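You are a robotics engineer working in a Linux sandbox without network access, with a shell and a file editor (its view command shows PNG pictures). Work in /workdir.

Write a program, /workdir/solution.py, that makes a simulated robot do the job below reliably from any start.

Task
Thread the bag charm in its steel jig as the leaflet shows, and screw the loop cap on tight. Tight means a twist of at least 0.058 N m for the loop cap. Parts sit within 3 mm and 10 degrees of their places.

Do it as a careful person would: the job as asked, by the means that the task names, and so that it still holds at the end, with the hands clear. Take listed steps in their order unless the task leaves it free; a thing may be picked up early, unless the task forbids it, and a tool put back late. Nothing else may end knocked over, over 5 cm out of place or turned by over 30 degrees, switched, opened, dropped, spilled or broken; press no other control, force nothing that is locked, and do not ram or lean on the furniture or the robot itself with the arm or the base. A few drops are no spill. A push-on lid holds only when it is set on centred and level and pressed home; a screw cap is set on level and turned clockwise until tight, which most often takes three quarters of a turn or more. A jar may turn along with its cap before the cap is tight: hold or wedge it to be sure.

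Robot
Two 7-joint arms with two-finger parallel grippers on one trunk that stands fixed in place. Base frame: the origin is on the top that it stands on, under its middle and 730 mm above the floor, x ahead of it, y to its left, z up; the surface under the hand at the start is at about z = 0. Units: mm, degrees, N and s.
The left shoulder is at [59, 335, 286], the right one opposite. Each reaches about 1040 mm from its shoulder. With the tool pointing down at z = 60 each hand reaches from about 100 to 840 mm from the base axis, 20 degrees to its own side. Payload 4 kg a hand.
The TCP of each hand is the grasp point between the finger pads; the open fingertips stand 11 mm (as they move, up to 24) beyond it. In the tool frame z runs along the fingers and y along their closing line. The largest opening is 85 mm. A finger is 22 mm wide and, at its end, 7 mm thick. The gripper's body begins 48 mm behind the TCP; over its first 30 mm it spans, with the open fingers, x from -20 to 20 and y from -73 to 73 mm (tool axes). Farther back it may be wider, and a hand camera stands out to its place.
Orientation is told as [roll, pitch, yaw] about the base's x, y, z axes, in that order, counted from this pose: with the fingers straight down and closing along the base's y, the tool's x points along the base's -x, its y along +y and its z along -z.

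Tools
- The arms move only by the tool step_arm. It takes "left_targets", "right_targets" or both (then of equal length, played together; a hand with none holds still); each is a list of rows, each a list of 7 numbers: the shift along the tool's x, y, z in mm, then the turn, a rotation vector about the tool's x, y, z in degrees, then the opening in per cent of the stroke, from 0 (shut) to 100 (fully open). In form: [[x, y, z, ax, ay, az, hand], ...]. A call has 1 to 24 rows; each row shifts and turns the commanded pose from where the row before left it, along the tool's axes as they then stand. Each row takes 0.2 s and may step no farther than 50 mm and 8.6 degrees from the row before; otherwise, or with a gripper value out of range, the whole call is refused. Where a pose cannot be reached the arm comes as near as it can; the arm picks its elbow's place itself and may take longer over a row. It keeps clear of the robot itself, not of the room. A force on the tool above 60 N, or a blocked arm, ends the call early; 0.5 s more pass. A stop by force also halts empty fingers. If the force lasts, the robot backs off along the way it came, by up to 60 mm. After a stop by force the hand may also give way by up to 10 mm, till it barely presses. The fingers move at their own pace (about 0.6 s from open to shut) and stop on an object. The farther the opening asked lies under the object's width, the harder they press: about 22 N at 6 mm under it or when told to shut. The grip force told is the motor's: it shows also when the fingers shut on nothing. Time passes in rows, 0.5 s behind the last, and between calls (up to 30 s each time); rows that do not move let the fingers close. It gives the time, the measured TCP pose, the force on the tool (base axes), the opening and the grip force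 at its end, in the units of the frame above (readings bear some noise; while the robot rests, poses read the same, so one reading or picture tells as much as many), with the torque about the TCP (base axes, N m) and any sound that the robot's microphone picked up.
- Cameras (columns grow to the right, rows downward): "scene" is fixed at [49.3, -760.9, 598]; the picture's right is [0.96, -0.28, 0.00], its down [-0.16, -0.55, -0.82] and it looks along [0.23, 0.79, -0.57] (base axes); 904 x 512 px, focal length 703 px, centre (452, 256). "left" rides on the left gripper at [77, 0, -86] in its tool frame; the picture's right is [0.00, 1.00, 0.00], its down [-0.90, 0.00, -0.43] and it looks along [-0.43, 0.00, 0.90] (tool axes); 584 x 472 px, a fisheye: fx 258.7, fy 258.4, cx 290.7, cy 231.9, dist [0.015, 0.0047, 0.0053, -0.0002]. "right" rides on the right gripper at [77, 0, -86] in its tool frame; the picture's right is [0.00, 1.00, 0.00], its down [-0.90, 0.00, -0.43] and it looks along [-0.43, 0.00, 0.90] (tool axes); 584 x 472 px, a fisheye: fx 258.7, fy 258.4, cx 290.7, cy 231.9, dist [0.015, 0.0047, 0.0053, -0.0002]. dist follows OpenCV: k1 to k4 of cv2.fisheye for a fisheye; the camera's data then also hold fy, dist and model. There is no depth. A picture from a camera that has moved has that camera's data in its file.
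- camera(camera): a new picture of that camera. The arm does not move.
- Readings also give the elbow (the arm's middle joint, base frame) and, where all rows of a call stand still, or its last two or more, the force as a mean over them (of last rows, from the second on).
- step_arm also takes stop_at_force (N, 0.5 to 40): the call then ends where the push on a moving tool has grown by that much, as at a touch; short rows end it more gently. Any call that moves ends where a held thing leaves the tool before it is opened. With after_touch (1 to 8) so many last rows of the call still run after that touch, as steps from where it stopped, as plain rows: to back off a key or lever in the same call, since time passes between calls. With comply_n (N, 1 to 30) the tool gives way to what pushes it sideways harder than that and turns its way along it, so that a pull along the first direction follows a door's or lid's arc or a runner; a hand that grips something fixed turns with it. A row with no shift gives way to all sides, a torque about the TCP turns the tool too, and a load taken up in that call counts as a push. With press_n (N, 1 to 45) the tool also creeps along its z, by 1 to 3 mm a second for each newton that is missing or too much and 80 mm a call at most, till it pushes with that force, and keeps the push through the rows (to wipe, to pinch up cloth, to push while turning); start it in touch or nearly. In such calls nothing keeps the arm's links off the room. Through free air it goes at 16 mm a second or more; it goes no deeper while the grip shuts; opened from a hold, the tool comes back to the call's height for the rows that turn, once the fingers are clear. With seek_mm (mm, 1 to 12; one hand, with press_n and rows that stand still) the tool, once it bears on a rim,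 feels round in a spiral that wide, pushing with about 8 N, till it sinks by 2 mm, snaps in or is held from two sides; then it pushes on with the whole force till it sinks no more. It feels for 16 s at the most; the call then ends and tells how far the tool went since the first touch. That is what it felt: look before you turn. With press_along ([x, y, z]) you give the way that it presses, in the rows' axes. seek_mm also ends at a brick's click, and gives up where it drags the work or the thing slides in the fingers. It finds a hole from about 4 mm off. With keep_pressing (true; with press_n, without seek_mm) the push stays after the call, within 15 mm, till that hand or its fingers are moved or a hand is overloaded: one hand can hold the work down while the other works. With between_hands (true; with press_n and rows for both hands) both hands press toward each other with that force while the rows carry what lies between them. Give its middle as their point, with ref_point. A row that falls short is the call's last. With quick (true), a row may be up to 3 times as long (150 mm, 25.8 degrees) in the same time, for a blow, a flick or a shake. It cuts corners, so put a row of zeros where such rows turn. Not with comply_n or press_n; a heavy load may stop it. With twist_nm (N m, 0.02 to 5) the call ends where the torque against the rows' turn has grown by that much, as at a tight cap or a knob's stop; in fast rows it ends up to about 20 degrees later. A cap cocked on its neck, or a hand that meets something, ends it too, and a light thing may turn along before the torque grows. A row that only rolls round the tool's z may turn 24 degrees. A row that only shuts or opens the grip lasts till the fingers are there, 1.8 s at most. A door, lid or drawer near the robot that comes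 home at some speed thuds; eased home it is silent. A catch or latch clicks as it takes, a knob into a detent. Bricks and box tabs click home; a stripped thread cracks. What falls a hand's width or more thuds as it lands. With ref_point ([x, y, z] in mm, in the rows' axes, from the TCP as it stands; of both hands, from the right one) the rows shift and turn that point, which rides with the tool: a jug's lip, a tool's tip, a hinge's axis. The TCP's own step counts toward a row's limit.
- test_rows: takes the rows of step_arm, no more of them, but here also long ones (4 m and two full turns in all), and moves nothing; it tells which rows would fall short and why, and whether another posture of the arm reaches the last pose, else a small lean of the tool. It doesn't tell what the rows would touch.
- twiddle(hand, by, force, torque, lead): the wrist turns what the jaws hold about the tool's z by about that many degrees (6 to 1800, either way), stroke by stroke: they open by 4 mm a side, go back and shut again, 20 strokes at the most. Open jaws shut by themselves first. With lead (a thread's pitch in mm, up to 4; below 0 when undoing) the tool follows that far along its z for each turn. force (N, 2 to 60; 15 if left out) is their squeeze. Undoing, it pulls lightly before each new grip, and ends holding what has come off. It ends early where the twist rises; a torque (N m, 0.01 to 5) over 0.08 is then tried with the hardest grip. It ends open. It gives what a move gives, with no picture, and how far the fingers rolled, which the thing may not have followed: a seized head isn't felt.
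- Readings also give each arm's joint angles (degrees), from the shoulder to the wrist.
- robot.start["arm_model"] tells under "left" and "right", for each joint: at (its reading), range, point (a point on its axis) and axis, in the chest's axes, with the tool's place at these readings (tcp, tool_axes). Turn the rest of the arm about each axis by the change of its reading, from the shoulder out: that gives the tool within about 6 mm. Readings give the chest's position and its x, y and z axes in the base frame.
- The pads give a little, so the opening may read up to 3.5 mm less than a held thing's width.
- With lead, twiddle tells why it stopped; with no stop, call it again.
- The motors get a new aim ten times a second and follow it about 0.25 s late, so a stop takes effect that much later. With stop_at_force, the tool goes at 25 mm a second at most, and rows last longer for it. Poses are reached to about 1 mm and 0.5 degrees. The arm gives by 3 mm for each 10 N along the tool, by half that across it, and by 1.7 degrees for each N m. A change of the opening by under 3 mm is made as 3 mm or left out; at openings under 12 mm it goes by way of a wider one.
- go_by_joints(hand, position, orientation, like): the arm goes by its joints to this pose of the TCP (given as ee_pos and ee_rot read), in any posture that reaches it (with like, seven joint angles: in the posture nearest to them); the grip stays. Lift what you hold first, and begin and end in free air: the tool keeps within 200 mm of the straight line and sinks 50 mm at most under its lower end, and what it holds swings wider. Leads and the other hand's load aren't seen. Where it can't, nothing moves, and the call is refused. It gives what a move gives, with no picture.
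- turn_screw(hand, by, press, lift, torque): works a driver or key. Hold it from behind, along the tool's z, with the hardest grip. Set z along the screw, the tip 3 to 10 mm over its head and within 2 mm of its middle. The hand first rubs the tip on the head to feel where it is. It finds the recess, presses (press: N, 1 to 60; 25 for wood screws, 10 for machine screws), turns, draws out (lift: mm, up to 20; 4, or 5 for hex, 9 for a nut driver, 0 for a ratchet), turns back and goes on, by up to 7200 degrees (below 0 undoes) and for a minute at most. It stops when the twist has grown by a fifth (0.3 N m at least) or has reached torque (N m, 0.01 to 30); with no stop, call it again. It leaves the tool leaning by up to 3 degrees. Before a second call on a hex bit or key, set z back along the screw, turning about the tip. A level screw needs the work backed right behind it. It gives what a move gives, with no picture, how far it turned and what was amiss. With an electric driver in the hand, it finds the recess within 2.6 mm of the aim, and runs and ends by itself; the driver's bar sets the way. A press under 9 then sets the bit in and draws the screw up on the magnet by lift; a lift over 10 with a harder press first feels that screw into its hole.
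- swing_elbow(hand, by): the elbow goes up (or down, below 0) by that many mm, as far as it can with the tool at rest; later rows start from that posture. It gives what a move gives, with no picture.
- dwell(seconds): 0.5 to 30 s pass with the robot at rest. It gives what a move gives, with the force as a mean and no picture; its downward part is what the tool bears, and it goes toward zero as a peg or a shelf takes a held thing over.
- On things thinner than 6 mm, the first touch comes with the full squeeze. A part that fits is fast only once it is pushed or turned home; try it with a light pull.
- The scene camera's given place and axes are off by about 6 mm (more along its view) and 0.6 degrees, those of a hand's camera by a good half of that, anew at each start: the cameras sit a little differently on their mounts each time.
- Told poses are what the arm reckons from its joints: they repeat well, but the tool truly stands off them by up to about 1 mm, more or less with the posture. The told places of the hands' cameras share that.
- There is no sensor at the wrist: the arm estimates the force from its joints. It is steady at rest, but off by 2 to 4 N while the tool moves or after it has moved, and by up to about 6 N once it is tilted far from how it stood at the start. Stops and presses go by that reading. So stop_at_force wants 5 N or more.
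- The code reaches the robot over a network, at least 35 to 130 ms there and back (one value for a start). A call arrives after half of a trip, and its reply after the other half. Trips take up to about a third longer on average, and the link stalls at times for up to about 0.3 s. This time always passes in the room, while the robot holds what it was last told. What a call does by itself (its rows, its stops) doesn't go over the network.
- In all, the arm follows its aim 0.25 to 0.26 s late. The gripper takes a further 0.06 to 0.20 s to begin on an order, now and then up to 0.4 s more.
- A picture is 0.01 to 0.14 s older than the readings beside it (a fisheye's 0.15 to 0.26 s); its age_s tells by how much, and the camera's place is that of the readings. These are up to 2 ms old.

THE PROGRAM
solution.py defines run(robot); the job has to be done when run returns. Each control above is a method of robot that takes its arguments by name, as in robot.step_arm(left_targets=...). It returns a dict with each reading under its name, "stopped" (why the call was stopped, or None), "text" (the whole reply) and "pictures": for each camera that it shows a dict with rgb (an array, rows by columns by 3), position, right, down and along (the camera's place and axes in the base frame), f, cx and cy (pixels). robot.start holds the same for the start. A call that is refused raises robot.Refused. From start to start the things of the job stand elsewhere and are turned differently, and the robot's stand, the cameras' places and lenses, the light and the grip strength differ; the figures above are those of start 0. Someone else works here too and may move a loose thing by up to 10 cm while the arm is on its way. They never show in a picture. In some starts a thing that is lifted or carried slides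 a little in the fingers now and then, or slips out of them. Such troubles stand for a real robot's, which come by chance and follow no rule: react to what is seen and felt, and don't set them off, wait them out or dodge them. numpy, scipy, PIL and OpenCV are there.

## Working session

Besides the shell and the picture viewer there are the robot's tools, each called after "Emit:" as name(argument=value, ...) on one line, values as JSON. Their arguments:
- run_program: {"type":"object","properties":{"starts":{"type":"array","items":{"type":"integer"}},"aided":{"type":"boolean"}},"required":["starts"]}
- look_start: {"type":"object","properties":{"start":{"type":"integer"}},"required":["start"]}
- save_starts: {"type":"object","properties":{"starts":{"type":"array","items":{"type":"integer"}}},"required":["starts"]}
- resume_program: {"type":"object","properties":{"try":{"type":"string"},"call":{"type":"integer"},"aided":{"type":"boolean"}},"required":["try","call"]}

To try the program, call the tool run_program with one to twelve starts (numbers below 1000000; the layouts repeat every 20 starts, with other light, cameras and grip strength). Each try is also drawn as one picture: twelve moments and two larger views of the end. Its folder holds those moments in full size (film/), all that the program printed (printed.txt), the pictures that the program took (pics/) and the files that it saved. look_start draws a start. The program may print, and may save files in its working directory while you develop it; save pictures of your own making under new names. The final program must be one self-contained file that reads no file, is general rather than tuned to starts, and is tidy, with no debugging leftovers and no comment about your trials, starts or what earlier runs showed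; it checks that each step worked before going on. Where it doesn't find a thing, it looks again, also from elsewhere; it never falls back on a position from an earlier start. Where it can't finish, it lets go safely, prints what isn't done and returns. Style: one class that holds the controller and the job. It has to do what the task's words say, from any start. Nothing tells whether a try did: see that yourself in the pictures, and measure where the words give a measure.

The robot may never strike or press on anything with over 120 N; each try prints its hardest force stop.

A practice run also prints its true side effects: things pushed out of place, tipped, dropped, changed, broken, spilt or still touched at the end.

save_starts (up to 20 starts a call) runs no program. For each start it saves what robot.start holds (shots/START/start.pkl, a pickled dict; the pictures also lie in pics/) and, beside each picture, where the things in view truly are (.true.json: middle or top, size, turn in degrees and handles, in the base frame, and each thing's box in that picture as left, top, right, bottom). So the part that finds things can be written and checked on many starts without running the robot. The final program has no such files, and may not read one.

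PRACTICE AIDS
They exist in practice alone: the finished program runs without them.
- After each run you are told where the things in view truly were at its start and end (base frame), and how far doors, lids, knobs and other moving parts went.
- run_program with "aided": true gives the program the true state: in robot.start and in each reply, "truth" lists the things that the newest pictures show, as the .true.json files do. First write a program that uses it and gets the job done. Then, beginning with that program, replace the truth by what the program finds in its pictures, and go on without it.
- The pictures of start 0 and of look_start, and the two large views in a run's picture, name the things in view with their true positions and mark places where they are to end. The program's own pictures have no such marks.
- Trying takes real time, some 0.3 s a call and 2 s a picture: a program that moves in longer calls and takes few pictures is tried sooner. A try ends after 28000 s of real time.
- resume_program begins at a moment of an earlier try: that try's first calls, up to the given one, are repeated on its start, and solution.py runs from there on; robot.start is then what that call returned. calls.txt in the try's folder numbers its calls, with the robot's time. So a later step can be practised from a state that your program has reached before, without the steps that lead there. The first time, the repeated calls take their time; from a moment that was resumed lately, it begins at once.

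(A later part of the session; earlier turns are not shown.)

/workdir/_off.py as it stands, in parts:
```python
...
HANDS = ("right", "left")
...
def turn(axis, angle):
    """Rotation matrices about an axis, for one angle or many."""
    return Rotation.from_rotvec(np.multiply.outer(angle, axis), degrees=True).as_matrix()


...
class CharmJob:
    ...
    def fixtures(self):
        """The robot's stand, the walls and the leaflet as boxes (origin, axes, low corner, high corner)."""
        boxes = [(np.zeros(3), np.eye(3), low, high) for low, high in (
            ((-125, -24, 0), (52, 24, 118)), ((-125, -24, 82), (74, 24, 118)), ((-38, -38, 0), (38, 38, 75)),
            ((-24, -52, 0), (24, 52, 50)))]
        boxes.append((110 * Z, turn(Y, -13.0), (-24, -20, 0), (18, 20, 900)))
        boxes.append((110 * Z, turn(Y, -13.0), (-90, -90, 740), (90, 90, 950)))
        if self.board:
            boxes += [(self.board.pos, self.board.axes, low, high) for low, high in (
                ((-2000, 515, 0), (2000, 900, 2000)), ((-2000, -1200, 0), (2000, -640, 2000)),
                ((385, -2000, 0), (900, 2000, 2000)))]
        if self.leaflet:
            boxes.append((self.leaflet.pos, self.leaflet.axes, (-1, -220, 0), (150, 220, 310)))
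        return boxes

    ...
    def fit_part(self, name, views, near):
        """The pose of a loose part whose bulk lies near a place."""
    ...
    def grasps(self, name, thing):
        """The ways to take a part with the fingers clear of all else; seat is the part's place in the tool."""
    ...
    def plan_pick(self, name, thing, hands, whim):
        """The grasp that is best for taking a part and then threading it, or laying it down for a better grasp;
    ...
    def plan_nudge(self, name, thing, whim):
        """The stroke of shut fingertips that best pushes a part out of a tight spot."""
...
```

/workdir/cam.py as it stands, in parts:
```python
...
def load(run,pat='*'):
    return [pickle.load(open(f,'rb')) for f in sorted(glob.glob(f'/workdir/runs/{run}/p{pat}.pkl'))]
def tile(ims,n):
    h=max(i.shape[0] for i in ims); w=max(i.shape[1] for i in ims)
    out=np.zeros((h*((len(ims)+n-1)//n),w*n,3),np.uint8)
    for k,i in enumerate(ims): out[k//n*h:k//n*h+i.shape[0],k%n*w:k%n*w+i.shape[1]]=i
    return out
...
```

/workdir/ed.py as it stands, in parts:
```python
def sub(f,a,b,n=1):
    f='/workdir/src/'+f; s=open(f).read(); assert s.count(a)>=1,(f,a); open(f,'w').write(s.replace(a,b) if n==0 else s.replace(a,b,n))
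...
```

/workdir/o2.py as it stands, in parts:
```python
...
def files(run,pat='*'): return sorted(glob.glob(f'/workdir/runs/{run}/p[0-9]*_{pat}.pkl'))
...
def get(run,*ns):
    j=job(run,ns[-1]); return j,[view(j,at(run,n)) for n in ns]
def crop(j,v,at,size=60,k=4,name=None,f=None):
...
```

```bash
cd /workdir && cat src/21_fit.py src/22_find.py
```

```text
    # ------------------------------------------------------------------ outlines of things

    @staticmethod
    def strokes(points, faces=(0, 0), radius=0.0, dark=0.0, weight=1.0):
        """Rows (middle, direction, two face normals, radius, dark inside) for an edge through the points."""
        points = np.asarray(points, float)
        rows = np.zeros((len(points) - 1, 14))
        rows[:, :3], rows[:, 3:6] = (points[1:] + points[:-1]) / 2, np.diff(points, axis=0) * weight
        rows[:, 6:9], rows[:, 9:12] = faces
        rows[:, 12:] = radius, dark
        return rows

    @staticmethod
    def circle(radius, z, count=16):
        return turn(Z, np.linspace(0, 360, count + 1)) @ (radius, 0, z)

    @staticmethod
    def turned(rows, axes):
        return np.column_stack([(rows[:, :12].reshape(-1, 4, 3) @ axes.T).reshape(-1, 12), rows[:, 12:]])

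    def tube(self, points, radius, **options):
        """The outline of a round rod through the points."""
        return np.concatenate([self.strokes(points[::way], radius=radius, **options) for way in (1, -1)])

    def rim(self, radius, z, face, slope=0.0, **options):
        """A round edge between a face (None for the mantle) and a surface that leans by the slope."""
        rows = self.strokes(self.circle(radius, z, 20), **options)
        outward = unit(rows[:, :3] * (1, 1, 0))
        rows[:, 6:9], rows[:, 9:12] = outward if face is None else face, unit(outward + slope * Z)
        return rows

    def box(self, half, low, high, step, **options):
        """The edges of an upright block."""
        rows = []
        corners = np.array([(1, -1, 0), (1, 1, 0), (-1, 1, 0), (-1, -1, 0)]) * (*half, 0)
        for first, last in zip(corners, np.roll(corners, -1, 0)):
            along = unit(last - first)
            edges = ((first + high * Z, last + high * Z, Z), (first + low * Z, last + low * Z, -Z),
                     (last + low * Z, last + high * Z, along))
            for start, end, face in edges[:3 if high > low else 1]:
                points = np.linspace(start, end, int(np.linalg.norm(end - start) / step) + 2)
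                rows.append(self.strokes(points, (np.cross(along, Z), face), **options))
        return np.concatenate(rows)

    def outline(self, name):
        """The edges that a thing can show, in its own frame, with z along its hole."""
        if name == "leaflet":
            corners = np.array([(0, 210, 8), (0, 210, 305), (0, -210, 305), (0, -210, 8)])
            return np.concatenate([self.strokes(np.linspace(first, last, 20), dark=1)
                                   for first, last in zip(corners, np.roll(corners, -1, 0))])
        if name == "jig":
            return np.concatenate([self.box((30, 40), BOARD[2], PLATE_TOP, 12),
                                   self.box((9.5, 19.5), PLATE_TOP, JIG_TOP, 8),
                                   self.box((2.1, 11.7), JIG_TOP, JIG_TOP, 5)])
        if name == "rod":
            bare = np.outer(np.linspace(self.filled() + 1, BAR_LENGTH, 20), Z)
            below = self.rim(6, COLLAR_TOP, Z)
            if self.done[1:]:
                below = self.outline(self.done[-1])
                below[:, 2] += self.filled() - PARTS[self.done[-1]].height / 2
                below[:, 3:6] /= 4
            return np.concatenate([self.tube(bare, 1.6), self.rim(1.6, BAR_LENGTH, Z), below])
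        if name == BAR:
            side = np.column_stack([np.zeros(8), (0, 4, 8, 11, 11, 11, 11, 7), (0, 0, 0, 3, 9, 15, 21, 25)])
            rows = np.concatenate([self.outline("rod"), self.strokes(side), self.strokes(side * (1, -1, 1)),
                                   self.tube(np.outer((27, 31, 35), Z), 6)])
            rows[:, 2] -= BAR_LENGTH / 2
            return rows
        part = PARTS[name]
        radius, top = part.width / 2, part.height / 2
        hole = self.strokes(self.circle(2.7, top - 0.3, 12), (Z, Z), dark=1, weight=1.5)
        rows = [self.turned(hole, DOWN)] + [hole] * (part.shape != "cap")
        if part.shape == "ball":
            spokes = Rotation.create_group("I").apply(unit((1, 0.3, 0.1)))
            rows += [self.strokes([-spoke / 2, spoke / 2], radius=radius) for spoke in spokes]
        elif part.shape == "disc":
            rows.append(self.tube(np.outer(np.linspace(-3, 3, 3), Z), radius))
            for end in (1, -1):
                rows += [self.rim(radius, end * (top - 2), None, end), self.rim(radius - 2, end * top, end * Z, end)]
        elif part.shape == "cube":
            rows.append(self.box((radius, radius), -top, top, 4))
            for line in LETTERS[part.letter]:
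                drawn = self.tube([(radius, *point) for point in line], 0.7, faces=(X, X), dark=1)
                rows += [self.turned(drawn, axes) for axes in turn(Z, np.arange(0, 360, 90.0))]
        else:
            rows += [self.tube(np.outer(np.linspace(-6, 4, 5), Z), radius), self.rim(radius - 0.3, 5, Z),
                     self.rim(radius - 0.3, -top, -Z), self.tube(self.circle(5, 0)[:, [0, 2, 1]] + 11.5 * Z, 1.2)]
        return np.concatenate(rows)

    def evidence(self, outline, view, pos, axes, reach=0.6, behind_fingers=True):
        """For many poses, how plainly a picture shows each edge of an outline, and how much each counts."""
        sight = unit(np.einsum("hi,hij->hj", view.eye - pos - axes @ outline[:, :3].mean(0), axes))
        across = np.cross(outline[:, 3:6], sight[:, None])
        length = np.sqrt(np.einsum("hni,hni->hn", across, across)) + 1e-9
        facing = np.maximum(sight @ outline[:, 6:9].T, sight @ outline[:, 9:12].T)
        weight = length * np.clip(1.8 * facing + ~outline[:, 6:9].any(1), 0, 1)
        tones = []
        for side in (-reach, reach):
            points = outline[:, :3] + across * ((outline[:, 12] + side) / length)[..., None]
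            pixels = self.project(view, pos[:, None] + points @ np.swapaxes(axes, 1, 2))
            tones.append(self.sample(view.tones, pixels))
        step = (tones[1] - tones[0]) * np.float32([1, 2, 2])
        contrast = np.where(outline[:, 13] > 0, step[..., 0], np.sqrt(np.einsum("hni,hni->hn", step, step)) - 0.04)
        if behind_fingers:
            weight = weight * self.sample(view.clear, pixels)
        return np.arcsinh(contrast / 0.1), weight

    def match(self, outline, views, pos, axes, reach=0.6, **options):
        """For many poses, how well the pictures bear out an outline."""
        total = count = 0
        for view in views:
            shown, weight = self.evidence(outline, view, pos, axes, reach, **options)
            total, count = total + (shown * weight).sum(1), count + weight.sum(1)
        return total / (count + 10)

    def search(self, score, pos, axes, shifts, turns, rounds=10, scale=1.0):
        """The best pose near the given ones: rounds of ever smaller random shifts and turns (as rows)."""
        pos, axes = np.reshape(pos, (-1, 3)), np.reshape(axes, (-1, 3, 3))
        for index in range(rounds):
            marks = np.concatenate([score(pos[i:i + 300], axes[i:i + 300], 0.5 + 0.7 * scale)
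                                    for i in range(0, len(pos), 300)])
            kept = np.argsort(-marks)[:max(40 >> index, 3)]
            if index == rounds - 1:
                return Record(pos=pos[kept[0]], axes=axes[kept[0]], mark=marks[kept[0]])
            picks = np.resize(kept, max(600 >> index, 150))
            steps = scale * self.random.normal(size=(len(picks), len(shifts) + len(turns)))
            steps *= (self.random.random(steps.shape) < 0.45) & (np.arange(len(picks)) >= len(kept))[:, None]
            pos = pos[picks] + steps[:, :len(shifts)] @ shifts
            axes = turn(steps[:, len(shifts):] @ turns, 1.0) @ axes[picks]
            scale *= 0.75

    @staticmethod
    def ways_up(part):
        """The axes with which a part can rest on a level floor, but for its yaw."""
        lying = list(turn(X, 90.0) @ turn(Z, np.arange(0, 360, 30.0)))
        ways = {"cube": Rotation.create_group("O").as_matrix(), "bar": lying[3::6] * 5 + [np.eye(3)],
                "cap": [np.eye(3), lying[0]] * 4 + lying}
        return np.array(ways.get(part.shape, [np.eye(3), DOWN] * 12 + lying))

    @staticmethod
    def bulk(name, thing):
        return thing.pos + PARTS[name].bulk * thing.axes[..., 2]

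    @staticmethod
    def spine(name):
        """Points along a part's axis, in its own frame, that lie near all of it."""
        reach = max(PARTS[name].height / 2 - 8, 0)
        return np.outer(np.linspace(-reach, reach, int(reach / 7) + 1), Z)

    def fit_part(self, name, views, near):
        """The pose of a loose part whose bulk lies near a place."""
        part, outline, count = PARTS[name], self.outline(name), 12000 if name == BAR else 3000
        ways_up, lowest = self.ways_up(part), min(part.width, part.height) / 2

        def score(pos, axes, reach):
            up = abs(axes[:, 2])
            level = {"cube": up.max(1), "ball": up[:, 2], "disc": up[:, 2]}.get(
                part.shape, np.maximum(up[:, 2], np.hypot(up[:, 0], up[:, 1])))
            skew = np.minimum(np.arccos(np.minimum(level, 1)), 0.15) * (name != BAR)
            sunk = np.maximum(self.floor(pos) + lowest - 1 - pos[:, 2], 0)
            return self.match(outline, views, pos, axes, reach) - 0.5 * skew - 0.1 * sunk

        pos = near + self.random.normal(size=(count, 3)) * 2.5
        axes = turn(Z, self.random.uniform(0, 360, count)) @ self.random.choice(ways_up, count)
        leaning = np.arange(count) % 4 == 0
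        pos[:, 2] = self.floor(pos) + max(lowest, 5) + leaning * self.random.uniform(0, 6, count)
        swing = 120 / max(part.width, part.height)
        axes = turn(self.random.normal(size=(count, 3)) * (10 + 2.5 * swing) * leaning[:, None], 1.0) @ axes
        found = self.search(score, pos - part.bulk * axes[:, :, 2], axes, np.eye(3), np.eye(3) * (1 + swing), rounds=6)
        others = {"cube": found.axes @ ways_up}.get(part.shape, found.axes @ turn(Z, np.arange(0, 180, 10.0)))
        if part.shape in ("ball", "disc"):
            others = Rotation.random(1500, random_state=self.random).as_matrix()
        places = found.pos + np.outer(np.arange(-21, 22, 1.5) if name == BAR else 0, found.axes[:, 2])
        pos, axes = zip(*product(places, [found.axes, *others, np.eye(3)]))
        found = self.search(score, pos, axes, np.eye(3), found.axes.T * [[1 + swing], [1 + swing], [10]], scale=0.5)
        upright = abs(found.axes[2, 2])
        resting = self.floor(found.pos) + (part.height if upright > 0.9 else part.width) / 2
        if abs(found.pos[2] - resting) < 2 and (upright > 0.99 or upright < 0.1) and name != BAR:
            found.pos[2] = resting
        return found

    def refit(self, name, views, guess, shifts, turns, count=600, **options):
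        """The pose that the pictures show near a guess; shifts and turns (as rows) are its usual errors."""
        outline, shifts, turns = self.outline(name), np.array(shifts), np.array(turns)
        per_shift, per_turn = np.linalg.pinv(shifts), np.linalg.pinv(turns)

        def score(pos, axes, reach):
            spin = np.degrees(np.cross(guess.axes.T, np.swapaxes(axes, 1, 2)).sum(1) / 2)
            error = np.hstack([(pos - guess.pos) @ per_shift, spin @ per_turn])
            return self.match(outline, views, pos, axes, reach, **options) - 0.03 * np.log1p(error ** 2).sum(1)

        pos = guess.pos + 2 * self.random.normal(size=(count, len(shifts))) @ shifts
        axes = turn(2 * self.random.normal(size=(count, len(turns))) @ turns, 1.0) @ guess.axes
        return self.search(score, pos, axes, shifts, turns, rounds=9, scale=0.8)

    # ------------------------------------------------------------------ finding things

    def find_board(self, view):
        """The dark rectangle of the board's size in a picture, or None."""
        cell = 2.5
        grid = np.stack(np.meshgrid(np.arange(40, 700, cell), np.arange(-500, 500, cell), BOARD[2]), -1)[:, :, 0]
        pixels = self.project(view, grid)
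        light, seen = self.sample(view.tones, pixels)[..., 0], self.sample(view.clear, pixels) > 0.9
        best, least = None, 45.0
        for darker in (0.3, 0.45, 0.6, 0.8):
            dark = np.uint8(seen & (light < np.percentile(light[seen], 60) - darker))
            dark = cv2.morphologyEx(dark, cv2.MORPH_OPEN, np.ones((9, 9)))
            for outline in cv2.findContours(dark, cv2.RETR_EXTERNAL, cv2.CHAIN_APPROX_SIMPLE)[0]:
                middle, size, yaw = cv2.minAreaRect(outline)
                yaw = (yaw + 90 * (size[0] > size[1]) + 90) % 180 - 90
                misfit = abs(np.sort(size) * cell - 2 * BOARD[:2]).sum()
                if misfit < least:
                    best, least = Record(pos=np.array([*grid[0, 0, :2] + cell * np.array(middle), 0]),
                                         axes=turn(Z, yaw)), misfit
        return best

    def find_leaflet(self, views):
        """Finds the white sheet that leans behind the board."""
        places = self.random.uniform((110, -120, 0), (230, 120, 0), (8000, 3))
        axes = self.board.axes @ turn(Z, self.random.uniform(-15, 15, len(places))) @ turn(Y, LEAFLET_LEAN)
        self.leaflet = self.search(partial(self.match, self.outline("leaflet"), views),
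                                   self.board.pos + places @ self.board.axes.T, axes,
                                   np.array([X, Y]) / 2, np.array([Z]) / 6, rounds=5, scale=8)

    def find_jig(self, views, guess):
        """Finds the jig near a guess, or else wherever it may have been moved, and with it the bar that it holds."""
        found = self.refit("jig", views, guess, [2 * X, 2 * Y], [3 * Z])
        if found.mark < 0.8:
            found = self.search(partial(self.match, self.outline("jig"), views),
                                guess.pos + self.random.uniform(-105, 105, (20000, 3)) * (1, 1, 0),
                                guess.axes @ turn(Z, self.random.uniform(-35, 35, 20000)),
                                np.array([X, Y]), np.array([1.5 * Z]), scale=3)
        if found.mark < 0.7:
            raise Lost("the jig does not stand on the work board")
        self.jig = found
        if BAR in self.done:
            self.bar = self.bar_in_jig()

    def lay_out_map(self):
        """A grid of 2 mm on the table and the board, over all the room where parts may lie."""
        local = np.stack(np.meshgrid(np.arange(-400, 260, 2.0), np.arange(-580, 510, 2.0), 0.0), -1)[:, :, 0]
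        grid = self.board.pos + local @ self.board.axes.T
        grid[..., 2] = self.floor(grid)
        self.map = Record(grid=grid, seen=0.0, marks=dict.fromkeys(HUES, 0.0))

    def learn_table(self, hand, views):
        """Takes the table's hue in a hand's pictures as that camera's white."""
        grid = self.map.grid
        table = grid[(grid[..., 2] == 0) & (np.linalg.norm(grid - self.board.pos, axis=-1) < 260)][None, ::5]
        hues = [self.sample(view.tones, pixels)[self.sample(view.clear, pixels) > 0.9]
                for view in views for pixels in [self.project(view, table)]]
        self.table_hue[hand] = np.median(np.concatenate(hues), 0)[1:]

    def likeness(self, colour, hand, tones):
        """How near the tones come to a colour, from zero to one."""
        hue, hues = np.array(HUES[colour]), tones[..., 1:] - self.table_hue[hand]
        if colour == "aluminium":
            return np.exp(-(np.linalg.norm(hues - hue, axis=-1) / 0.13) ** 4)
        strength = np.clip(hues @ hue / (hue @ hue), 0.8, 1.2)
        off = np.linalg.norm(hues - strength[..., None] * hue, axis=-1) / (0.04 + 0.12 * np.linalg.norm(hue))
        return np.exp(-off ** 2)

    def mask_fixed(self, view):
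        """Leaves the leaflet's print, the standing bar and its beads out of what a picture tells of loose parts."""
        sheet = np.maximum(self.outline("leaflet")[:, :3], (0, -np.inf, 35))
        cv2.fillPoly(view.clear, [np.int32(self.project(view, self.leaflet.pos + sheet @ self.leaflet.axes.T))], 0)
        for radius, height in ((10, self.filled()), (3, BAR_LENGTH)) if self.bar else ():
            rings = np.vstack([self.circle(radius, z) for z in np.linspace(0, height, 4)])
            pixels = self.project(view, self.bar.pos + rings @ self.bar.axes.T)
            cv2.fillConvexPoly(view.clear, cv2.convexHull(np.int32(pixels.round())), 0)

    def remember(self, view):
        """Enters a picture in the map: blobs of each colour, and for grey parts their dark hole."""
        self.mask_fixed(view)
        grid = self.map.grid
        pixels, sight = self.project(view, grid + 11 * Z), view.eye - grid
        tones, weight = self.sample(view.tones, pixels), ndimage.minimum_filter(self.sample(view.clear, pixels), 7)
        weight *= np.minimum(250 ** 2 * sight[..., 2] / np.linalg.norm(sight, axis=-1) ** 3, 1) ** 2
        self.map.seen += weight * (1 - self.map.seen / 2)
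        for colour, marks in self.map.marks.items():
            if colour == "aluminium":
                light = self.sample(view.tones, self.project(view, grid + 13 * Z))[..., 0]
                lines = np.ones((1, 5)), np.ones((5, 1)), np.eye(5), np.eye(5)[::-1]
                around = np.min([cv2.morphologyEx(light, cv2.MORPH_CLOSE, np.uint8(line)) for line in lines], 0)
                alike = cv2.GaussianBlur(np.minimum(around - light, 0.4), (0, 0), 1.2) / 0.2
                alike *= self.likeness(colour, view.hand, cv2.blur(tones, (7, 7)))
            else:
                alike = self.likeness(colour, view.hand, tones)
                alike = 1.5 * (cv2.GaussianBlur(alike, (0, 0), 2) - cv2.GaussianBlur(alike, (0, 0), 7))
            self.map.marks[colour] = marks + weight * (np.sqrt(np.maximum(alike, 0)) - marks / 2)

    def fade_map(self, kept):
        self.map.seen *= kept
        for marks in self.map.marks.values():
            marks *= kept

    def forget(self, place):
        """Clears the map where a part has been taken up or laid down."""
        self.fade_map(np.linalg.norm((self.map.grid - place)[..., :2], axis=-1) > 18)

    def renew_map(self):
        """Looks over the whole work area again, as things may have moved."""
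        views = self.look_around()
        self.find_jig(views, self.jig)
        self.fade_map(0.1)
        for view in views:
            self.remember(view)

    def spots(self, colour):
        """The places where the map shows a loose part of a colour, the likeliest first."""
        marks = (self.map.marks[colour] / (self.map.seen + 0.05)) ** 2
        peaks = (marks == ndimage.maximum_filter(marks, 11)) & (marks > 0.05)
        places, marks = self.map.grid[peaks] + 8 * Z, marks[peaks]
        marks *= (places[:, 0] > -150) & (self.distances(places, self.fixtures()).min(1) > 0)
        fittings = [(self.on_board(HOLDER_AT), (14, 23), 0.15 if colour == "wood" else 0.5)]
        fittings += [(self.on_board((x, y, 0)), (4, 4), 0.3) for x, y in PINS]
        if colour == "aluminium":
            fittings += [(self.jig.pos, (34, 44), 0.6), (self.jig.pos, (12, 22), 0.25)]
        for middle, reach, share in fittings:
            marks *= np.where((abs((places - middle) @ self.board.axes)[:, :2] < reach).all(1), share, 1)
        return [Record(pos=places[i], mark=marks[i]) for i in np.argsort(-marks) if marks[i] > 0.05]

    def look_around(self):
        """Pictures of the whole work area by both hands, from different heights and sides."""
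        return [view for hand in HANDS for x, y, distance, (ahead, aside) in (
                    (50, 200, 320, (1, 0)), (-40, 240, 250, (0, -1)), (-50, 0, 230, (0, 1)), (-150, 150, 310, (-1, 0)))
                for view in self.look(hand, self.on_board((x, y * SIDE[hand], 0)), Z, distance,
                                      (ahead, aside * SIDE[hand], 0))]

    def look_closely(self, hand, place):
        """Pictures of a place from three sides, which also go into the map and the lens's fit."""
        away = place - self.jig.pos
        first = self.random.uniform(-15, 15) + (heading(away) if np.linalg.norm(away) < 100 else 180 * (place[0] > 250))
        views = [view for way in turn(Z, first + np.array([-120, 0, 120]))
                 for view in self.look(hand, place, way @ (0.6, 0, 0.8), 150)]
        for view in views:
            self.refine_lens(hand, [view])
            self.remember(view)
        return views

    def shows(self, name, views, found):
        """Whether a fitted outline is plain to see, and filled with the part's colour."""
        inside = self.bulk(name, found) + 5 * Rotation.create_group("I").apply(unit((1, 0.3, 0.1)))[None]
        alike = [self.likeness(PARTS[name].colour, view.hand, self.sample(view.tones, self.project(view, inside)))
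                 for view in views]
        return found.mark > 0.85 * PARTS[name].contrast and np.mean(alike) > 0.1

    def likeliest_place(self, name, least, tried):
        """The best spot on the map for a part that has not been tried yet, or None."""
        def promise(spot):
            known = {other for other, place in self.last_seen.items() if np.linalg.norm(spot.pos - place) < 15}
            return spot.mark * (3 if name in known else 1 if known.isdisjoint(LOOK_ALIKES.get(name, [])) else 0.3)

        spots = [spot for spot in self.spots(PARTS[name].colour)
                 if promise(spot) > least and all(np.linalg.norm(spot.pos - place) > 10 for place in tried)]
        return max(spots, key=promise).pos if spots else None

    def locate(self, name):
        """The pose of a loose part, and the hand that has seen it."""
        for least in (0.25, 0.12, 0.05):
            tried = []
            while len(tried) < 6 and (place := self.likeliest_place(name, least, tried)) is not None:
                tried.append(place)
                hand = "left" if place[1] > 0 else "right"
                views = self.look_closely(hand, place)
                near = [spot.pos for spot in self.spots(PARTS[name].colour) if np.linalg.norm(spot.pos - place) < 15]
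                if near and len(views) > 1:
                    fits = {kind: self.fit_part(kind, views, near[0]) for kind in [name] + LOOK_ALIKES.get(name, [])}
                    kind = max(fits, key=lambda kind: fits[kind].mark / PARTS[kind].contrast)
                    if self.shows(kind, views, fits[kind]):
                        self.last_seen[kind] = self.bulk(kind, fits[kind])
                        if kind == name:
                            return fits[kind], hand
            self.renew_map()
        raise Lost(f"the {name} is nowhere to be seen")
```

```bash
cd /workdir && cat o2.py; cat mk.sh; cat src/stress.py; cat smoke.py; ls runs | tail -30
```

```text
import os,glob,pickle,numpy as np,cv2,sys,time
np.set_printoptions(precision=2,suppress=True,linewidth=220)
open('/workdir/_off.py','w').write(''.join(open(f).read() for f in sorted(glob.glob('/workdir/src/[0-4]*.py'))))
from _off import *
from cam import tile
class Replay:
    start=pickle.load(open('/workdir/shots/0/start.pkl','rb'))
    def dwell(s,seconds): return s.d['last']
    def camera(s,camera): return {'pictures':{camera:s.d}}
def files(run,pat='*'): return sorted(glob.glob(f'/workdir/runs/{run}/p[0-9]*_{pat}.pkl'))
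def num(f): return int(os.path.basename(f)[1:5])
def at(run,n):
    return [f for f in files(run) if num(f)<=n][-1]
def view(j,f):
    d=pickle.load(open(f,'rb')); d['rgb']=cv2.imdecode(d['rgb'],1); j.robot.d=d
    v=j.snap(d['cam']); v.tag=d['tag']; v.rgb=d['rgb'][...,::-1].copy(); v.T={t['name']:t for t in d['truth'] or []}; v.n=num(f); v.d=d; return v
def job(run,n):
    j=CharmJob(Replay()); d=pickle.load(open(at(run,n),'rb'))
    for k,x in d['job'].items(): setattr(j,k,Record(**x) if k in ('board','jig','bar','leaflet') and x else x)
    j.state=d['last']
    if 'threaded' in d['job']: j.done=[BAR]+j.threaded
    if j.jig:
        j.lay_out_map(); j.remember(view(j,at(run,n)))
    return j
def get(run,*ns):
    j=job(run,ns[-1]); return j,[view(j,at(run,n)) for n in ns]
def crop(j,v,at,size=60,k=4,name=None,f=None):
    m=j.project(v,np.asarray(at,float)); u,w=int(m[0])-size//2,int(m[1])-size//2
    im=cv2.getRectSubPix(v.rgb,(size,size),(u+size/2-.5,w+size/2-.5)); im=cv2.resize((255*(im/255)**.75).astype(np.uint8),None,fx=k,fy=k,interpolation=cv2.INTER_CUBIC)
    if f is not None:
        o=j.outline(name); s=unit((v.eye-f.pos-f.axes@o[:,:3].mean(0))@f.axes); e,wt=j.evidence(o,v,f.pos[None],f.axes[None],behind_fingers=False)
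        P=f.pos+(o[:,:3]+unit(np.cross(o[:,3:6],s))*o[:,12:13])@f.axes.T
        for q,a in zip((j.project(v,P)-[u,w]+.5)*k-.5,wt[0]):
            if a>0.3 and 0<=q.min() and q.max()<size*k-1: im[int(round(q[1])),int(round(q[0]))]=(0,255,0)
    cv2.putText(im,str(v.n),(2,12),0,0.45,(0,255,255))
    return im
def fixleaf(j,run):
    fs=files(run)[:10]; k=job(run,num(files(run)[11])); k.find_leaflet([view(k,f) for f in fs]); j.leaflet=k.leaflet
def replay_map(run,upto):
    """The map as the job would have had it at that call, and the truth then."""
    j=job(run,num(files(run)[11])); fixleaf(j,run); j.lay_out_map(); T={}; prev=None
    for f in files(run):
        if num(f)>upto: break
        v=view(j,f); T.update(v.T)
        if v.d['job']['jig']:
            for k in ('jig','bar'): x=v.d['job'][k]; setattr(j,k,Record(**x) if x else None)
            j.done=v.d['job']['done']; j.lens=v.d['job']['lens']
            if v.tag=='look_around' and prev!='look_around': j.fade_map(0.1)
        if v.tag=='note_place': pass
        if v.tag in ('survey','look_around','look_closely','note_place'): j.remember(v)
        prev=v.tag
    return j,T
cd /workdir; cat src/[0-4]*.py src/dev.py > solution.py; python3 -m py_compile solution.py

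class Stress(Dev):
    did = ()
    def pick(self, name, thing, grasp):
        held = super().pick(name, thing, grasp)
        if held and name not in self.did and name != BAR:
            self.did += (name,); hand = grasp.hand
            g = np.random.default_rng(int(abs(self.board.pos[0] * 1000)) + len(self.did)); r = PARTS[name].width / 2 + 3; u = g.uniform(-1, 1); s = g.choice([1, -1])
            spots = [(s * (30 + r), 30 * u), (20 * u, s * (40 + r)), (s * (10 + r), 15 * u), (8 * u, s * (20 + r)), (92 - 10 - r, 125 + 12 * u)]
            p = self.jig.pos + self.jig.axes @ (*spots[g.integers(4)], 0); p[2] = self.floor(p) + r
            if g.random() < 0.45: p = self.jig.pos + (*g.normal(0, 35, 2), 185)
            A = np.array([turn(Z, a) @ turn(Y, b) @ turn(Z, c) @ DOWN for a in range(0, 360, 30) for b in (0., 20., 40.) for c in (0., 90., 180., 270.)])
            for up in (2, 6, 10, 16, 24):
                cost = self.rate_poses(hand, p + up * Z - A @ held.pos, A, self.gap(hand) + 6)
                if np.isfinite(cost.min()): break
            else: return held
            pos, axes = self.easiest(hand, p + up * Z - A @ held.pos - 30 * A[:, :, 2], A, cost)
            self.travel(hand, pos, axes); self.shift(hand, 30 * axes[:, 2], step=4)
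            self.set_grip(hand, self.gap(hand) + 7); self.load[hand] = EMPTY; self.shift(hand, -45 * axes[:, 2])
            self.log('  SETDOWN PLACED', p - self.jig.pos, up); self.shift(hand, 30 * Z)
            raise Failed('placed')
        return held
    def tighten_cap(self, hand): raise Lost('enough')
Dev = Stress
"""Replays a saved survey through the current code, and checks names."""
from o2 import *
import ast,builtins,_off
src=open('solution.py').read(); t=ast.parse(src)
defs={n.name for n in ast.walk(t) if isinstance(n,ast.FunctionDef)}
sets={n.attr for n in ast.walk(t) if isinstance(n,ast.Attribute) and isinstance(n.ctx,ast.Store)}
print('unknown attrs',{n.attr for n in ast.walk(t) if isinstance(n,ast.Attribute) and isinstance(n.value,ast.Name) and n.value.id=='self'}-defs-sets)
stored={n.id for n in ast.walk(t) if isinstance(n,ast.Name) and isinstance(n.ctx,ast.Store)}|{n.arg for n in ast.walk(t) if isinstance(n,ast.arg)}|defs|set(dir(builtins))|set(dir(_off))|{n.name for n in ast.walk(t) if isinstance(n,ast.ExceptHandler)}
print('unknown names',{n.id for n in ast.walk(t) if isinstance(n,ast.Name)}-stored)
run='036_start54'; fs=iter(files(run)); j=CharmJob(Replay()); snap=j.snap
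def nxt(hand):
    d=pickle.load(open(next(fs),'rb')); d['rgb']=cv2.imdecode(d['rgb'],1); j.robot.d=d; return snap(hand)
j.snap=nxt; j.park=lambda h:None; j.look=lambda h,*a:[nxt(h)]
j.survey(); print('survey',j.board.pos,j.jig.pos,j.leaflet.pos,len(j.clutter()))
036_start63
036_start66
037_start52
038_start54
038_start58
038_start62
039_start54
039_start61
039_start64
039_start65
039_start67
039_start68
039_start69
039_start70
040_start107
040_start108
040_start111
040_start114
041_start127
041_start128
041_start131
041_start134
042_start54
042_start64
042_start68
042_start69
042_start71
042_start72
042_start73
042_start75
```

```bash
cd /workdir && for s in 54 68 75; do echo == $s; tail -n 30 runs/042_start$s/printed.txt | cut -c1-220; ls runs/042_start$s | tail -5; done; cat src/20_sight.py
```

```text
== 54
p2374_look_around.pkl
p2377_look_around.pkl
pics
printed.txt
solution.py
== 68
p2852_look_around.pkl
p2855_look_around.pkl
pics
printed.txt
solution.py
== 75
p1391_look_around.pkl
p1394_look_around.pkl
pics
printed.txt
solution.py

    # ------------------------------------------------------------------ cameras

    def snap(self, hand):
        """A picture by a hand's camera at rest, as lightness and two hues, with all that places it."""
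        self.state = self.robot.dwell(seconds=0.5)
        picture = self.robot.camera(camera=hand)["pictures"][hand]
        rgb = cv2.GaussianBlur(np.asarray(picture["rgb"], np.float32), (0, 0), 0.6)
        tones = np.log(rgb + 6) @ np.float32([[1 / 3, 1, 0], [1 / 3, -1, 1], [1 / 3, 0, -1]])
        view = Record(hand=hand, tones=tones, eye=np.array(picture["position"]), tool=self.pose(hand),
                      axes=np.stack([picture[key] for key in ("right", "down", "along")], 1), gap=self.gap(hand),
                      focal=np.array([picture["f"], picture["fy"]]), bend=np.array(picture["dist"]),
                      centre=np.array([picture["cx"], picture["cy"]]))
        view.clear = self.clear_pixels(view)
        return view

    def look(self, hand, target, toward, distance, camera_side=(0, 0, 0)):
        """A picture of a target from about the given direction, in a list that is empty if out of reach."""
        self.park(self.other(hand))
        aside, options = frame(toward, (0.6, 0.8, 0.01)), []
        for off, around in [(0, 0)] + [(off, around) for off in (12, 26) for around in range(0, 360, 60)]:
            sight = -aside @ turn(Z, around) @ turn(Y, off) @ Z
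            rolled = frame(sight, (0.6, 0.8, 0.01)) @ turn(Z, np.arange(0, 360, 30.0))
            for slant in (-8.0, 8.0, 24.0):
                for farther in (1.0, 1.35):
                    for axes in rolled @ turn(Y, slant):
                        cost = off / 12 + 5 * farther + 3 * axes[2, 2] - 3 * axes[:, 0] @ camera_side
                        options.append((target - sight * distance * farther - axes @ LENS, axes, cost))
        pos, axes, cost = map(np.array, zip(*options))
        any_opening = np.concatenate([self.tool_balls(gap) for gap in np.linspace(0, STROKE, 4)])
        cost[self.clearance(hand, self.carried(any_opening, pos, axes)).min(1) < 6] = np.inf
        try:
            self.travel(hand, *self.easiest(hand, pos, axes, cost))
        except OutOfReach:
            return []
        if self.opening[hand] < STROKE:
            self.set_grip(hand, STROKE)
        return [self.snap(hand)]

    def clear_pixels(self, view):
        """One where a picture shows the room, zero on the lens's rim and on the hand's own fingers."""
        clear = np.zeros(view.tones.shape[:2], np.float32)
        cv2.circle(clear, (clear.shape[1] // 2, clear.shape[0] // 2), clear.shape[1] // 2 - 8, 1, -1)
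        half, end = view.gap / 2, self.finger_end(view.gap)
        sections = [(11.5, half - 0.5, half + 8, end), (11.5, half - 0.5, half + 8, end - 10),
                    (11.5, half - 0.5, half + 20, end - 14), (14, half - 0.5, half + 36, end - 38),
                    (20, half / 2 - 2, half + 45, end - 52), (20, 0, 85, PALM - 20), (45, 0, 85, PALM - 40)]
        blocks = list(zip(sections, sections[1:])) + [((24, 0, 45, PALM + 3), sections[-1])]
        for side in (1, -1):
            for block in blocks:
                corners = np.array([(x, side * y, z) for w, *ys, z in block for x in (w, -w) for y in ys])
                pixels = self.project(view, view.tool[0] + corners @ view.tool[1].T)
                cv2.fillConvexPoly(clear, cv2.convexHull(np.int32(pixels.round())), 0)
        return clear

    def project(self, view, points, lens=None):
        """The pixels that show points of the base frame."""
        lens = self.lens[view.hand] if lens is None else lens
        local = (points - view.eye - view.axes @ lens[:3]) @ (view.axes @ turn(lens[3:6], 1.0))
        aside = np.sqrt(local[..., 0] ** 2 + local[..., 1] ** 2) + 1e-9
        angle = np.minimum(np.arctan2(aside, local[..., 2]), 1.6)
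        spread = angle * np.polyval([*view.bend[::-1], 1], angle ** 2)
        return view.centre + view.focal * local[..., :2] * (spread / aside)[..., None]

    @staticmethod
    def sample(image, pixels):
        return cv2.remap(image, np.float32(pixels), None, cv2.INTER_LINEAR)

    def known_edges(self, view, board):
        """Short pieces of the board's and the fingers' outlines, each with the dark side on its left."""
        x, y, yaw, growth = board
        axes, lines = turn(Z, yaw), []
        corners = (BOARD + (growth, growth, 0)) * [(1, -1, 1), (1, 1, 1), (-1, 1, 1), (-1, -1, 1)]
        eye = (view.eye - self.board.pos) @ self.board.axes
        for first, last in zip(corners, np.roll(corners, -1, 0)):
            outward = unit(np.cross(last - first, Z))
            if eye @ outward < BOARD @ abs(outward) + 10:
                lines.append(np.linspace(first, last, 50)[1:-1] @ axes.T + (x, y, 0))
        half, end = view.gap / 2, self.finger_end(view.gap)
        for first, last in (((11, half + 1, end - 3.8), (11, half + 6, end - 3.8)),
                            ((-7, half + 0.1, end), (4, half + 0.1, end)),
                            ((-11, half, end - 24), (-11, half, end - 6))):
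            for side in (1, -1):
                lines.append(view.tool[0] + np.linspace(first, last, 4)[::side] * (1, side, 1) @ view.tool[1].T)
        return np.concatenate([np.stack([line[:-1], line[1:]], 1) for line in lines])

    def edge_equations(self, view, values, reach):
        """What the known edges in a picture say of the lens and the board, as normal equations."""
        def drawn(values):
            return self.project(view, self.known_edges(view, values[6:]), values)

        ends = drawn(values)
        middles, normals = ends.mean(1), unit(ends[:, 1] - ends[:, 0])[:, ::-1] * (-1, 1)
        steps = np.arange(-reach, reach, 0.1)
        across = np.exp(self.sample(view.tones, middles[:, None] + steps[:, None] * normals[:, None])[..., 0])
        rise = ndimage.gaussian_filter1d(across, 6, order=1)
        offsets = steps[rise.argmax(1)]
        good = (rise.max(1) > 0.8) & (self.sample(view.clear, [middles + (reach + 3) * normals])[0] > 0.9)
        slopes = np.transpose([((drawn(values + step).mean(1) - middles) * normals).sum(1) * 100
                               for step in np.eye(10) / 100])
        on_finger = (np.arange(len(ends)) >= len(ends) - 18)[:, None]
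        pose_error = np.hstack([slopes[:, :6] * ~on_finger * (0.4, 0.4, 0.4, 0.08, 0.08, 0.08),
                                slopes[:, :3] * on_finger * 0.25])
        noise = np.where(good, 0.1 + reach / 20 + offsets ** 2, 1e9)
        weighted = np.linalg.solve(np.diag(noise) + pose_error @ pose_error.T, slopes).T
        return weighted @ np.column_stack([slopes, offsets + slopes @ values])

    def calibrate(self, hand, views):
        """Finds how a hand's camera truly sits, and where the board is, from edges of known shape."""
        guess = np.array([0] * 6 + [*self.board.pos[:2], heading(self.board.axes[:, 0]), -0.3])
        trust = np.array([4, 4, 8, 0.3, 0.3, 0.3, 15, 15, 3, 0.2]) ** -2.0
        self.lens[hand] = guess
        for reach in (22, 22, 14, 14, 8, 8, 5, 4, 3, 3):
            self.equations[hand] = np.column_stack([np.diag(trust), trust * guess])
            self.refine_lens(hand, views, reach)

    def refine_lens(self, hand, views, reach=4):
        """Adds more pictures to the fit of a hand's camera."""
        self.equations[hand] += sum(self.edge_equations(view, self.lens[hand], reach) for view in views)
        self.lens[hand] = np.linalg.solve(self.equations[hand][:, :-1], self.equations[hand][:, -1])
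```

```bash
cd /workdir && cat rep.py; for s in 54 68 75; do echo == $s; ls runs/042_start$s | grep -v '^p[0-9]'; done; cat t_nudge.py | head -40
```

```text
import sys,re,glob
def c(l):
    l=re.sub(r'\[ +','[',l); l=re.sub(' +',' ',l); return l.replace('array(','').replace('. ',' ').replace('.]',']').replace(' ]',']').replace('; the commanded pose is now the measured one','').rstrip()
for d in sorted(glob.glob(f'runs/{sys.argv[1]}*'),key=lambda d:int(d.split('start')[1])):
    L=open(d+'/log.txt').read().splitlines(); print('#',d[5:],c(L[-1]),'OK' if L[-2].startswith('The charm') or 'because enough' in L[-2] else 'FAIL'); last=None; n=0
    for l in L[:-1]:
        keep=not re.match(r'\d+ \d+ ',l) and 'twiddle' not in l and 'STOP' not in l or 'SETDOWN' in l or 'NUDGE' in l or ('pecks' in l and l.count('[')>2) or 'shows seated False' in l
        if keep and not l.startswith(('  File','    ','The charm')):
            l=c(l)
            if 'pecks' in l: l=l[:l.index('pecks')]+'pecks x%d last %s'%(l.count('['),l[l.rindex('['):])
            if l!=last and n<int(sys.argv[2] if sys.argv[2:] else 12): print('   ',l[:190]); n+=1
            last=l
== 54
calls.txt
film
film.png
h0046.pkl
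h0081.pkl
h0179.pkl
h0190.pkl
h0210.pkl
h0800.pkl
h0812.pkl
h0946.pkl
h1074.pkl
h1167.pkl
log.txt
pics
printed.txt
solution.py
== 68
calls.txt
film
film.png
h0046.pkl
h0664.pkl
h0675.pkl
h0696.pkl
h0815.pkl
h1577.pkl
h1676.pkl
h2231.pkl
h2318.pkl
log.txt
pics
printed.txt
solution.py
== 75
calls.txt
film
film.png
h0045.pkl
h0145.pkl
h0285.pkl
h0430.pkl
log.txt
pics
printed.txt
solution.py
from o2 import *
import re
for run,name in (('018_start3','aluminium cube'),('018_start5',CAP),('018_start7','aluminium cube'),('018_start8','aluminium cube')):
    l=[l for l in open(f'runs/{run}/log.txt') if 'fit '+name in l][-1]
    ns=eval(re.search(r'\[.*?\]',l)[0]); near=np.array(re.findall(r'\[(.*?)\]',l)[1].split(),float)
    j,vs=get(run,*ns)
    for f in files(run,'look_around')[:8]: j.remember(view(j,f))
    th=j.fit_part(name,vs,near)
    j.state=pickle.load(open(files(run)[1],'rb'))['last']
    t=time.time(); g=j.plan_pick(name,th,HANDS,0); t1=time.time(); h,s=j.plan_nudge(name,th)
    print(run,th.pos-j.board.pos,g.cost,h,s.pos-j.board.pos,s.way,s.axes[:,2],s.cost,t1-t,time.time()-t1)
```

```bash
cd /workdir && for s in 54 68 75; do echo == $s; grep -n -B6 -m1 'no room' runs/042_start$s/log.txt | cut -c1-260; done
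```

```text
== 54
209-1206 2662   SETDOWN PLACED [-16.2  -3.4 185. ] 2
210-teal bead: placed
211-1289 2863   fit teal bead [1280, 1284, 1289] [52.5 15.4  7.6] m 1.44 tilt 138 yaw -173 err [-0.5 -0.6 -0.4] T yaw -170 tilt 36
212-1289 2863   shows locate True 
213-1289 2863   plan inf 0.3s
214-1291 2874   plan inf 0.2s
215:teal bead: there is no room for the fingers
== 68
376-2357 5725   SETDOWN PLACED [ -5.2   2.2 185. ] 2
377-teal bead: placed
378-2476 6019   fit teal bead [2468, 2472, 2476] [23.3 46.9  9.2] m 1.04 tilt 81 yaw -128 err [-0.7 -1.1  1.2] T yaw 138 tilt 82
379-2476 6019   shows locate True 
380-2476 6019   plan inf 0.4s
381-2478 6027   plan inf 0.3s
382:teal bead: there is no room for the fingers
== 75
87-brass cube: placed
88-521 1284   fit brass cube [513, 516, 521] [ 58.  -12.9   7. ] m 1.89 tilt 1 yaw 120 err [-0.   0.1  0. ] T yaw -58 tilt 0
89-521 1284   fit loop cap [513, 516, 521] [ 56.9 -10.3   7. ] m 1.52 tilt 0 yaw 149 err [-127.1    8.7   -9. ] T yaw -95 tilt 90
90-521 1284   shows locate True 
91-521 1284   plan inf 0.1s
92-522 1290   plan inf 0.1s
93:brass cube: there is no room for the fingers
```

```bash
cd /workdir && cat > ft.py <<'E'
from o2 import *
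cases=[('042_start54','teal bead',(1280,1284,1289),(52.5,15.4,7.6)),('042_start68','teal bead',(2468,2472,2476),(23.3,46.9,9.2)),('042_start75','brass cube',(513,516,521),(58,-12.9,7))]
out=[]; ims=[]
for run,name,ns,near in cases:
    j,vs=get(run,*ns); th=j.fit_part(name,vs,np.array(near,float))
    j.state=pickle.load(open(files(run)[1],'rb'))['last']
    out.append((run,name,ns,vars(th)))
    ims+=[crop(j,v,np.array([20,10,20.]),size=200,k=2) for v in vs]
    print(run,th.pos,len(j.grasps(name,th)),j.plan_pick(name,th,HANDS,0).cost,j.plan_nudge(name,th,0).cost)
pickle.dump(out,open('ft.pkl','wb'))
cv2.imwrite('v.png',tile(ims,3))
E
python3 ft.py; grep -n "def tile" -A8 cam.py
```

```text
042_start54 [52.36 15.4   7.7 ] 0 inf inf
042_start68 [23.31 46.89  9.26] 0 inf inf
042_start75 [ 57.97 -13.     7.  ] 0 inf inf
15:def tile(ims,n):
16-    h=max(i.shape[0] for i in ims); w=max(i.shape[1] for i in ims)
17-    out=np.zeros((h*((len(ims)+n-1)//n),w*n,3),np.uint8)
18-    for k,i in enumerate(ims): out[k//n*h:k//n*h+i.shape[0],k%n*w:k%n*w+i.shape[1]]=i
19-    return out
20-def zoom(d,q,half=20,n=400,up=(0,0,1),grid=True):
21-    q=np.array(q,float); v=q-np.array(d['position']); v/=np.linalg.norm(v)
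22-    up=np.array(up,float)
23-    if abs(v@up)>0.97: up=np.array([1.,0,0])
```

View /workdir/v.png

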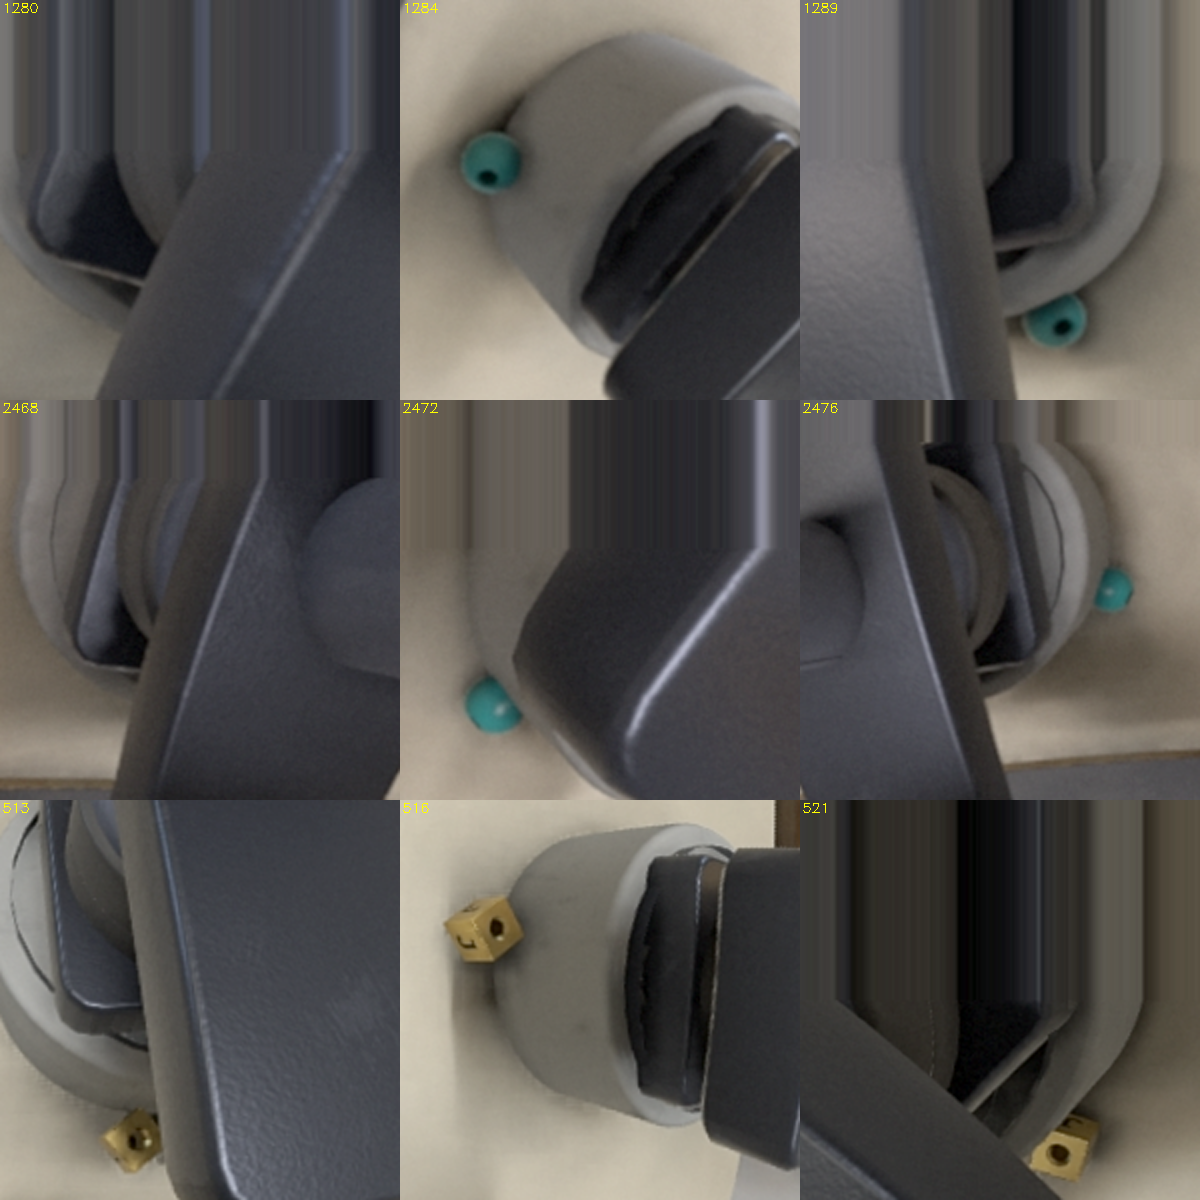

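```bash
cd /workdir && cat ed.py && cat > e.py <<'E'
from ed import *
sub(M,'''        boxes = [(np.zeros(3), np.eye(3), low, high) for low, high in (
            ((-125, -24, 0), (52, 24, 118)), ((-125, -24, 82), (74, 24, 118)), ((-38, -38, 0), (38, 38, 75)),
            ((-24, -52, 0), (24, 52, 50)))]
''','''        boxes = [(0 * Z, axes, (-45, -12, 0), (45, 12, 82)) for axes in turn(Z, np.arange(0, 180, 30.0))]
        boxes += [(0 * Z, np.eye(3), (-125, -24, z), (x, 24, 118)) for x, z in ((0, 0), (52, 50), (74, 82))]
''')
E
python3 e.py; cat > ft2.py <<'E'
from o2 import *
for run,name,ns,th in pickle.load(open('ft.pkl','rb')):
    j,vs=get(run,*ns); th=Record(**th)
    j.state=pickle.load(open(files(run)[1],'rb'))['last']
    t=time.time(); g=j.plan_pick(name,th,HANDS,0); t1=time.time(); n=j.plan_nudge(name,th,0)
    print(run,th.pos,len(j.grasps(name,th)),g,'\n',n,t1-t,time.time()-t1)
E
python3 ft2.py
```

```text
def sub(f,a,b,n=1):
    f='/workdir/src/'+f; s=open(f).read(); assert s.count(a)>=1,(f,a); open(f,'w').write(s.replace(a,b) if n==0 else s.replace(a,b,n))
def between(f,a,b,new):
    f='/workdir/src/'+f; s=open(f).read(); i=s.index(a); k=s.index(b,i+1) if b else len(s); open(f,'w').write(s[:i]+new+s[k:])
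H,M,S,F,D,P,J='00_head.py','10_motion.py','20_sight.py','21_fit.py','22_find.py','30_plan.py','40_job.py'
042_start54 [52.36 15.4   7.7 ] 0 namespace(cost=inf) 
 namespace(hand='right', pos=array([53.02, 51.02, 27.21]), axes=array([[-0.72, -0.45, -0.53],
       [-0.04,  0.78, -0.62],
       [ 0.69, -0.42, -0.58]]), way=array([ 19.  , -32.91,   0.  ]), cost=np.float64(40.7606678125945)) 0.21658563613891602 2.400682210922241
042_start68 [23.31 46.89  9.26] 16 namespace(pos=array([33.96, 61.28, 30.79]), axes=array([[ 0.31,  0.89, -0.34],
       [ 0.81, -0.43, -0.39],
       [-0.49, -0.15, -0.86]]), seat=array([-4.34,  0.  , 27.66]), cost=np.float64(261.22580730906617), width=15.0, gap=31.0, hand='right') 
 namespace(hand='right', pos=array([52.67, 49.74, 28.4 ]), axes=array([[ 0.45,  0.87, -0.21],
       [ 0.78, -0.5 , -0.37],
       [-0.42,  0.  , -0.91]]), way=array([-32.91,  19.  ,   0.  ]), cost=np.float64(-0.114906659361377)) 0.4185001850128174 2.4042108058929443
042_start75 [ 57.97 -13.     7.  ] 10 namespace(cost=inf) 
 namespace(hand='left', pos=array([ 58.64, -48.62,  27.21]), axes=array([[-0.72,  0.45, -0.53],
       [ 0.04,  0.78,  0.62],
       [ 0.69,  0.42, -0.58]]), way=array([19.  , 32.91,  0.  ]), cost=np.float64(18.428930388759692)) 0.14032864570617676 2.6257784366607666
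```

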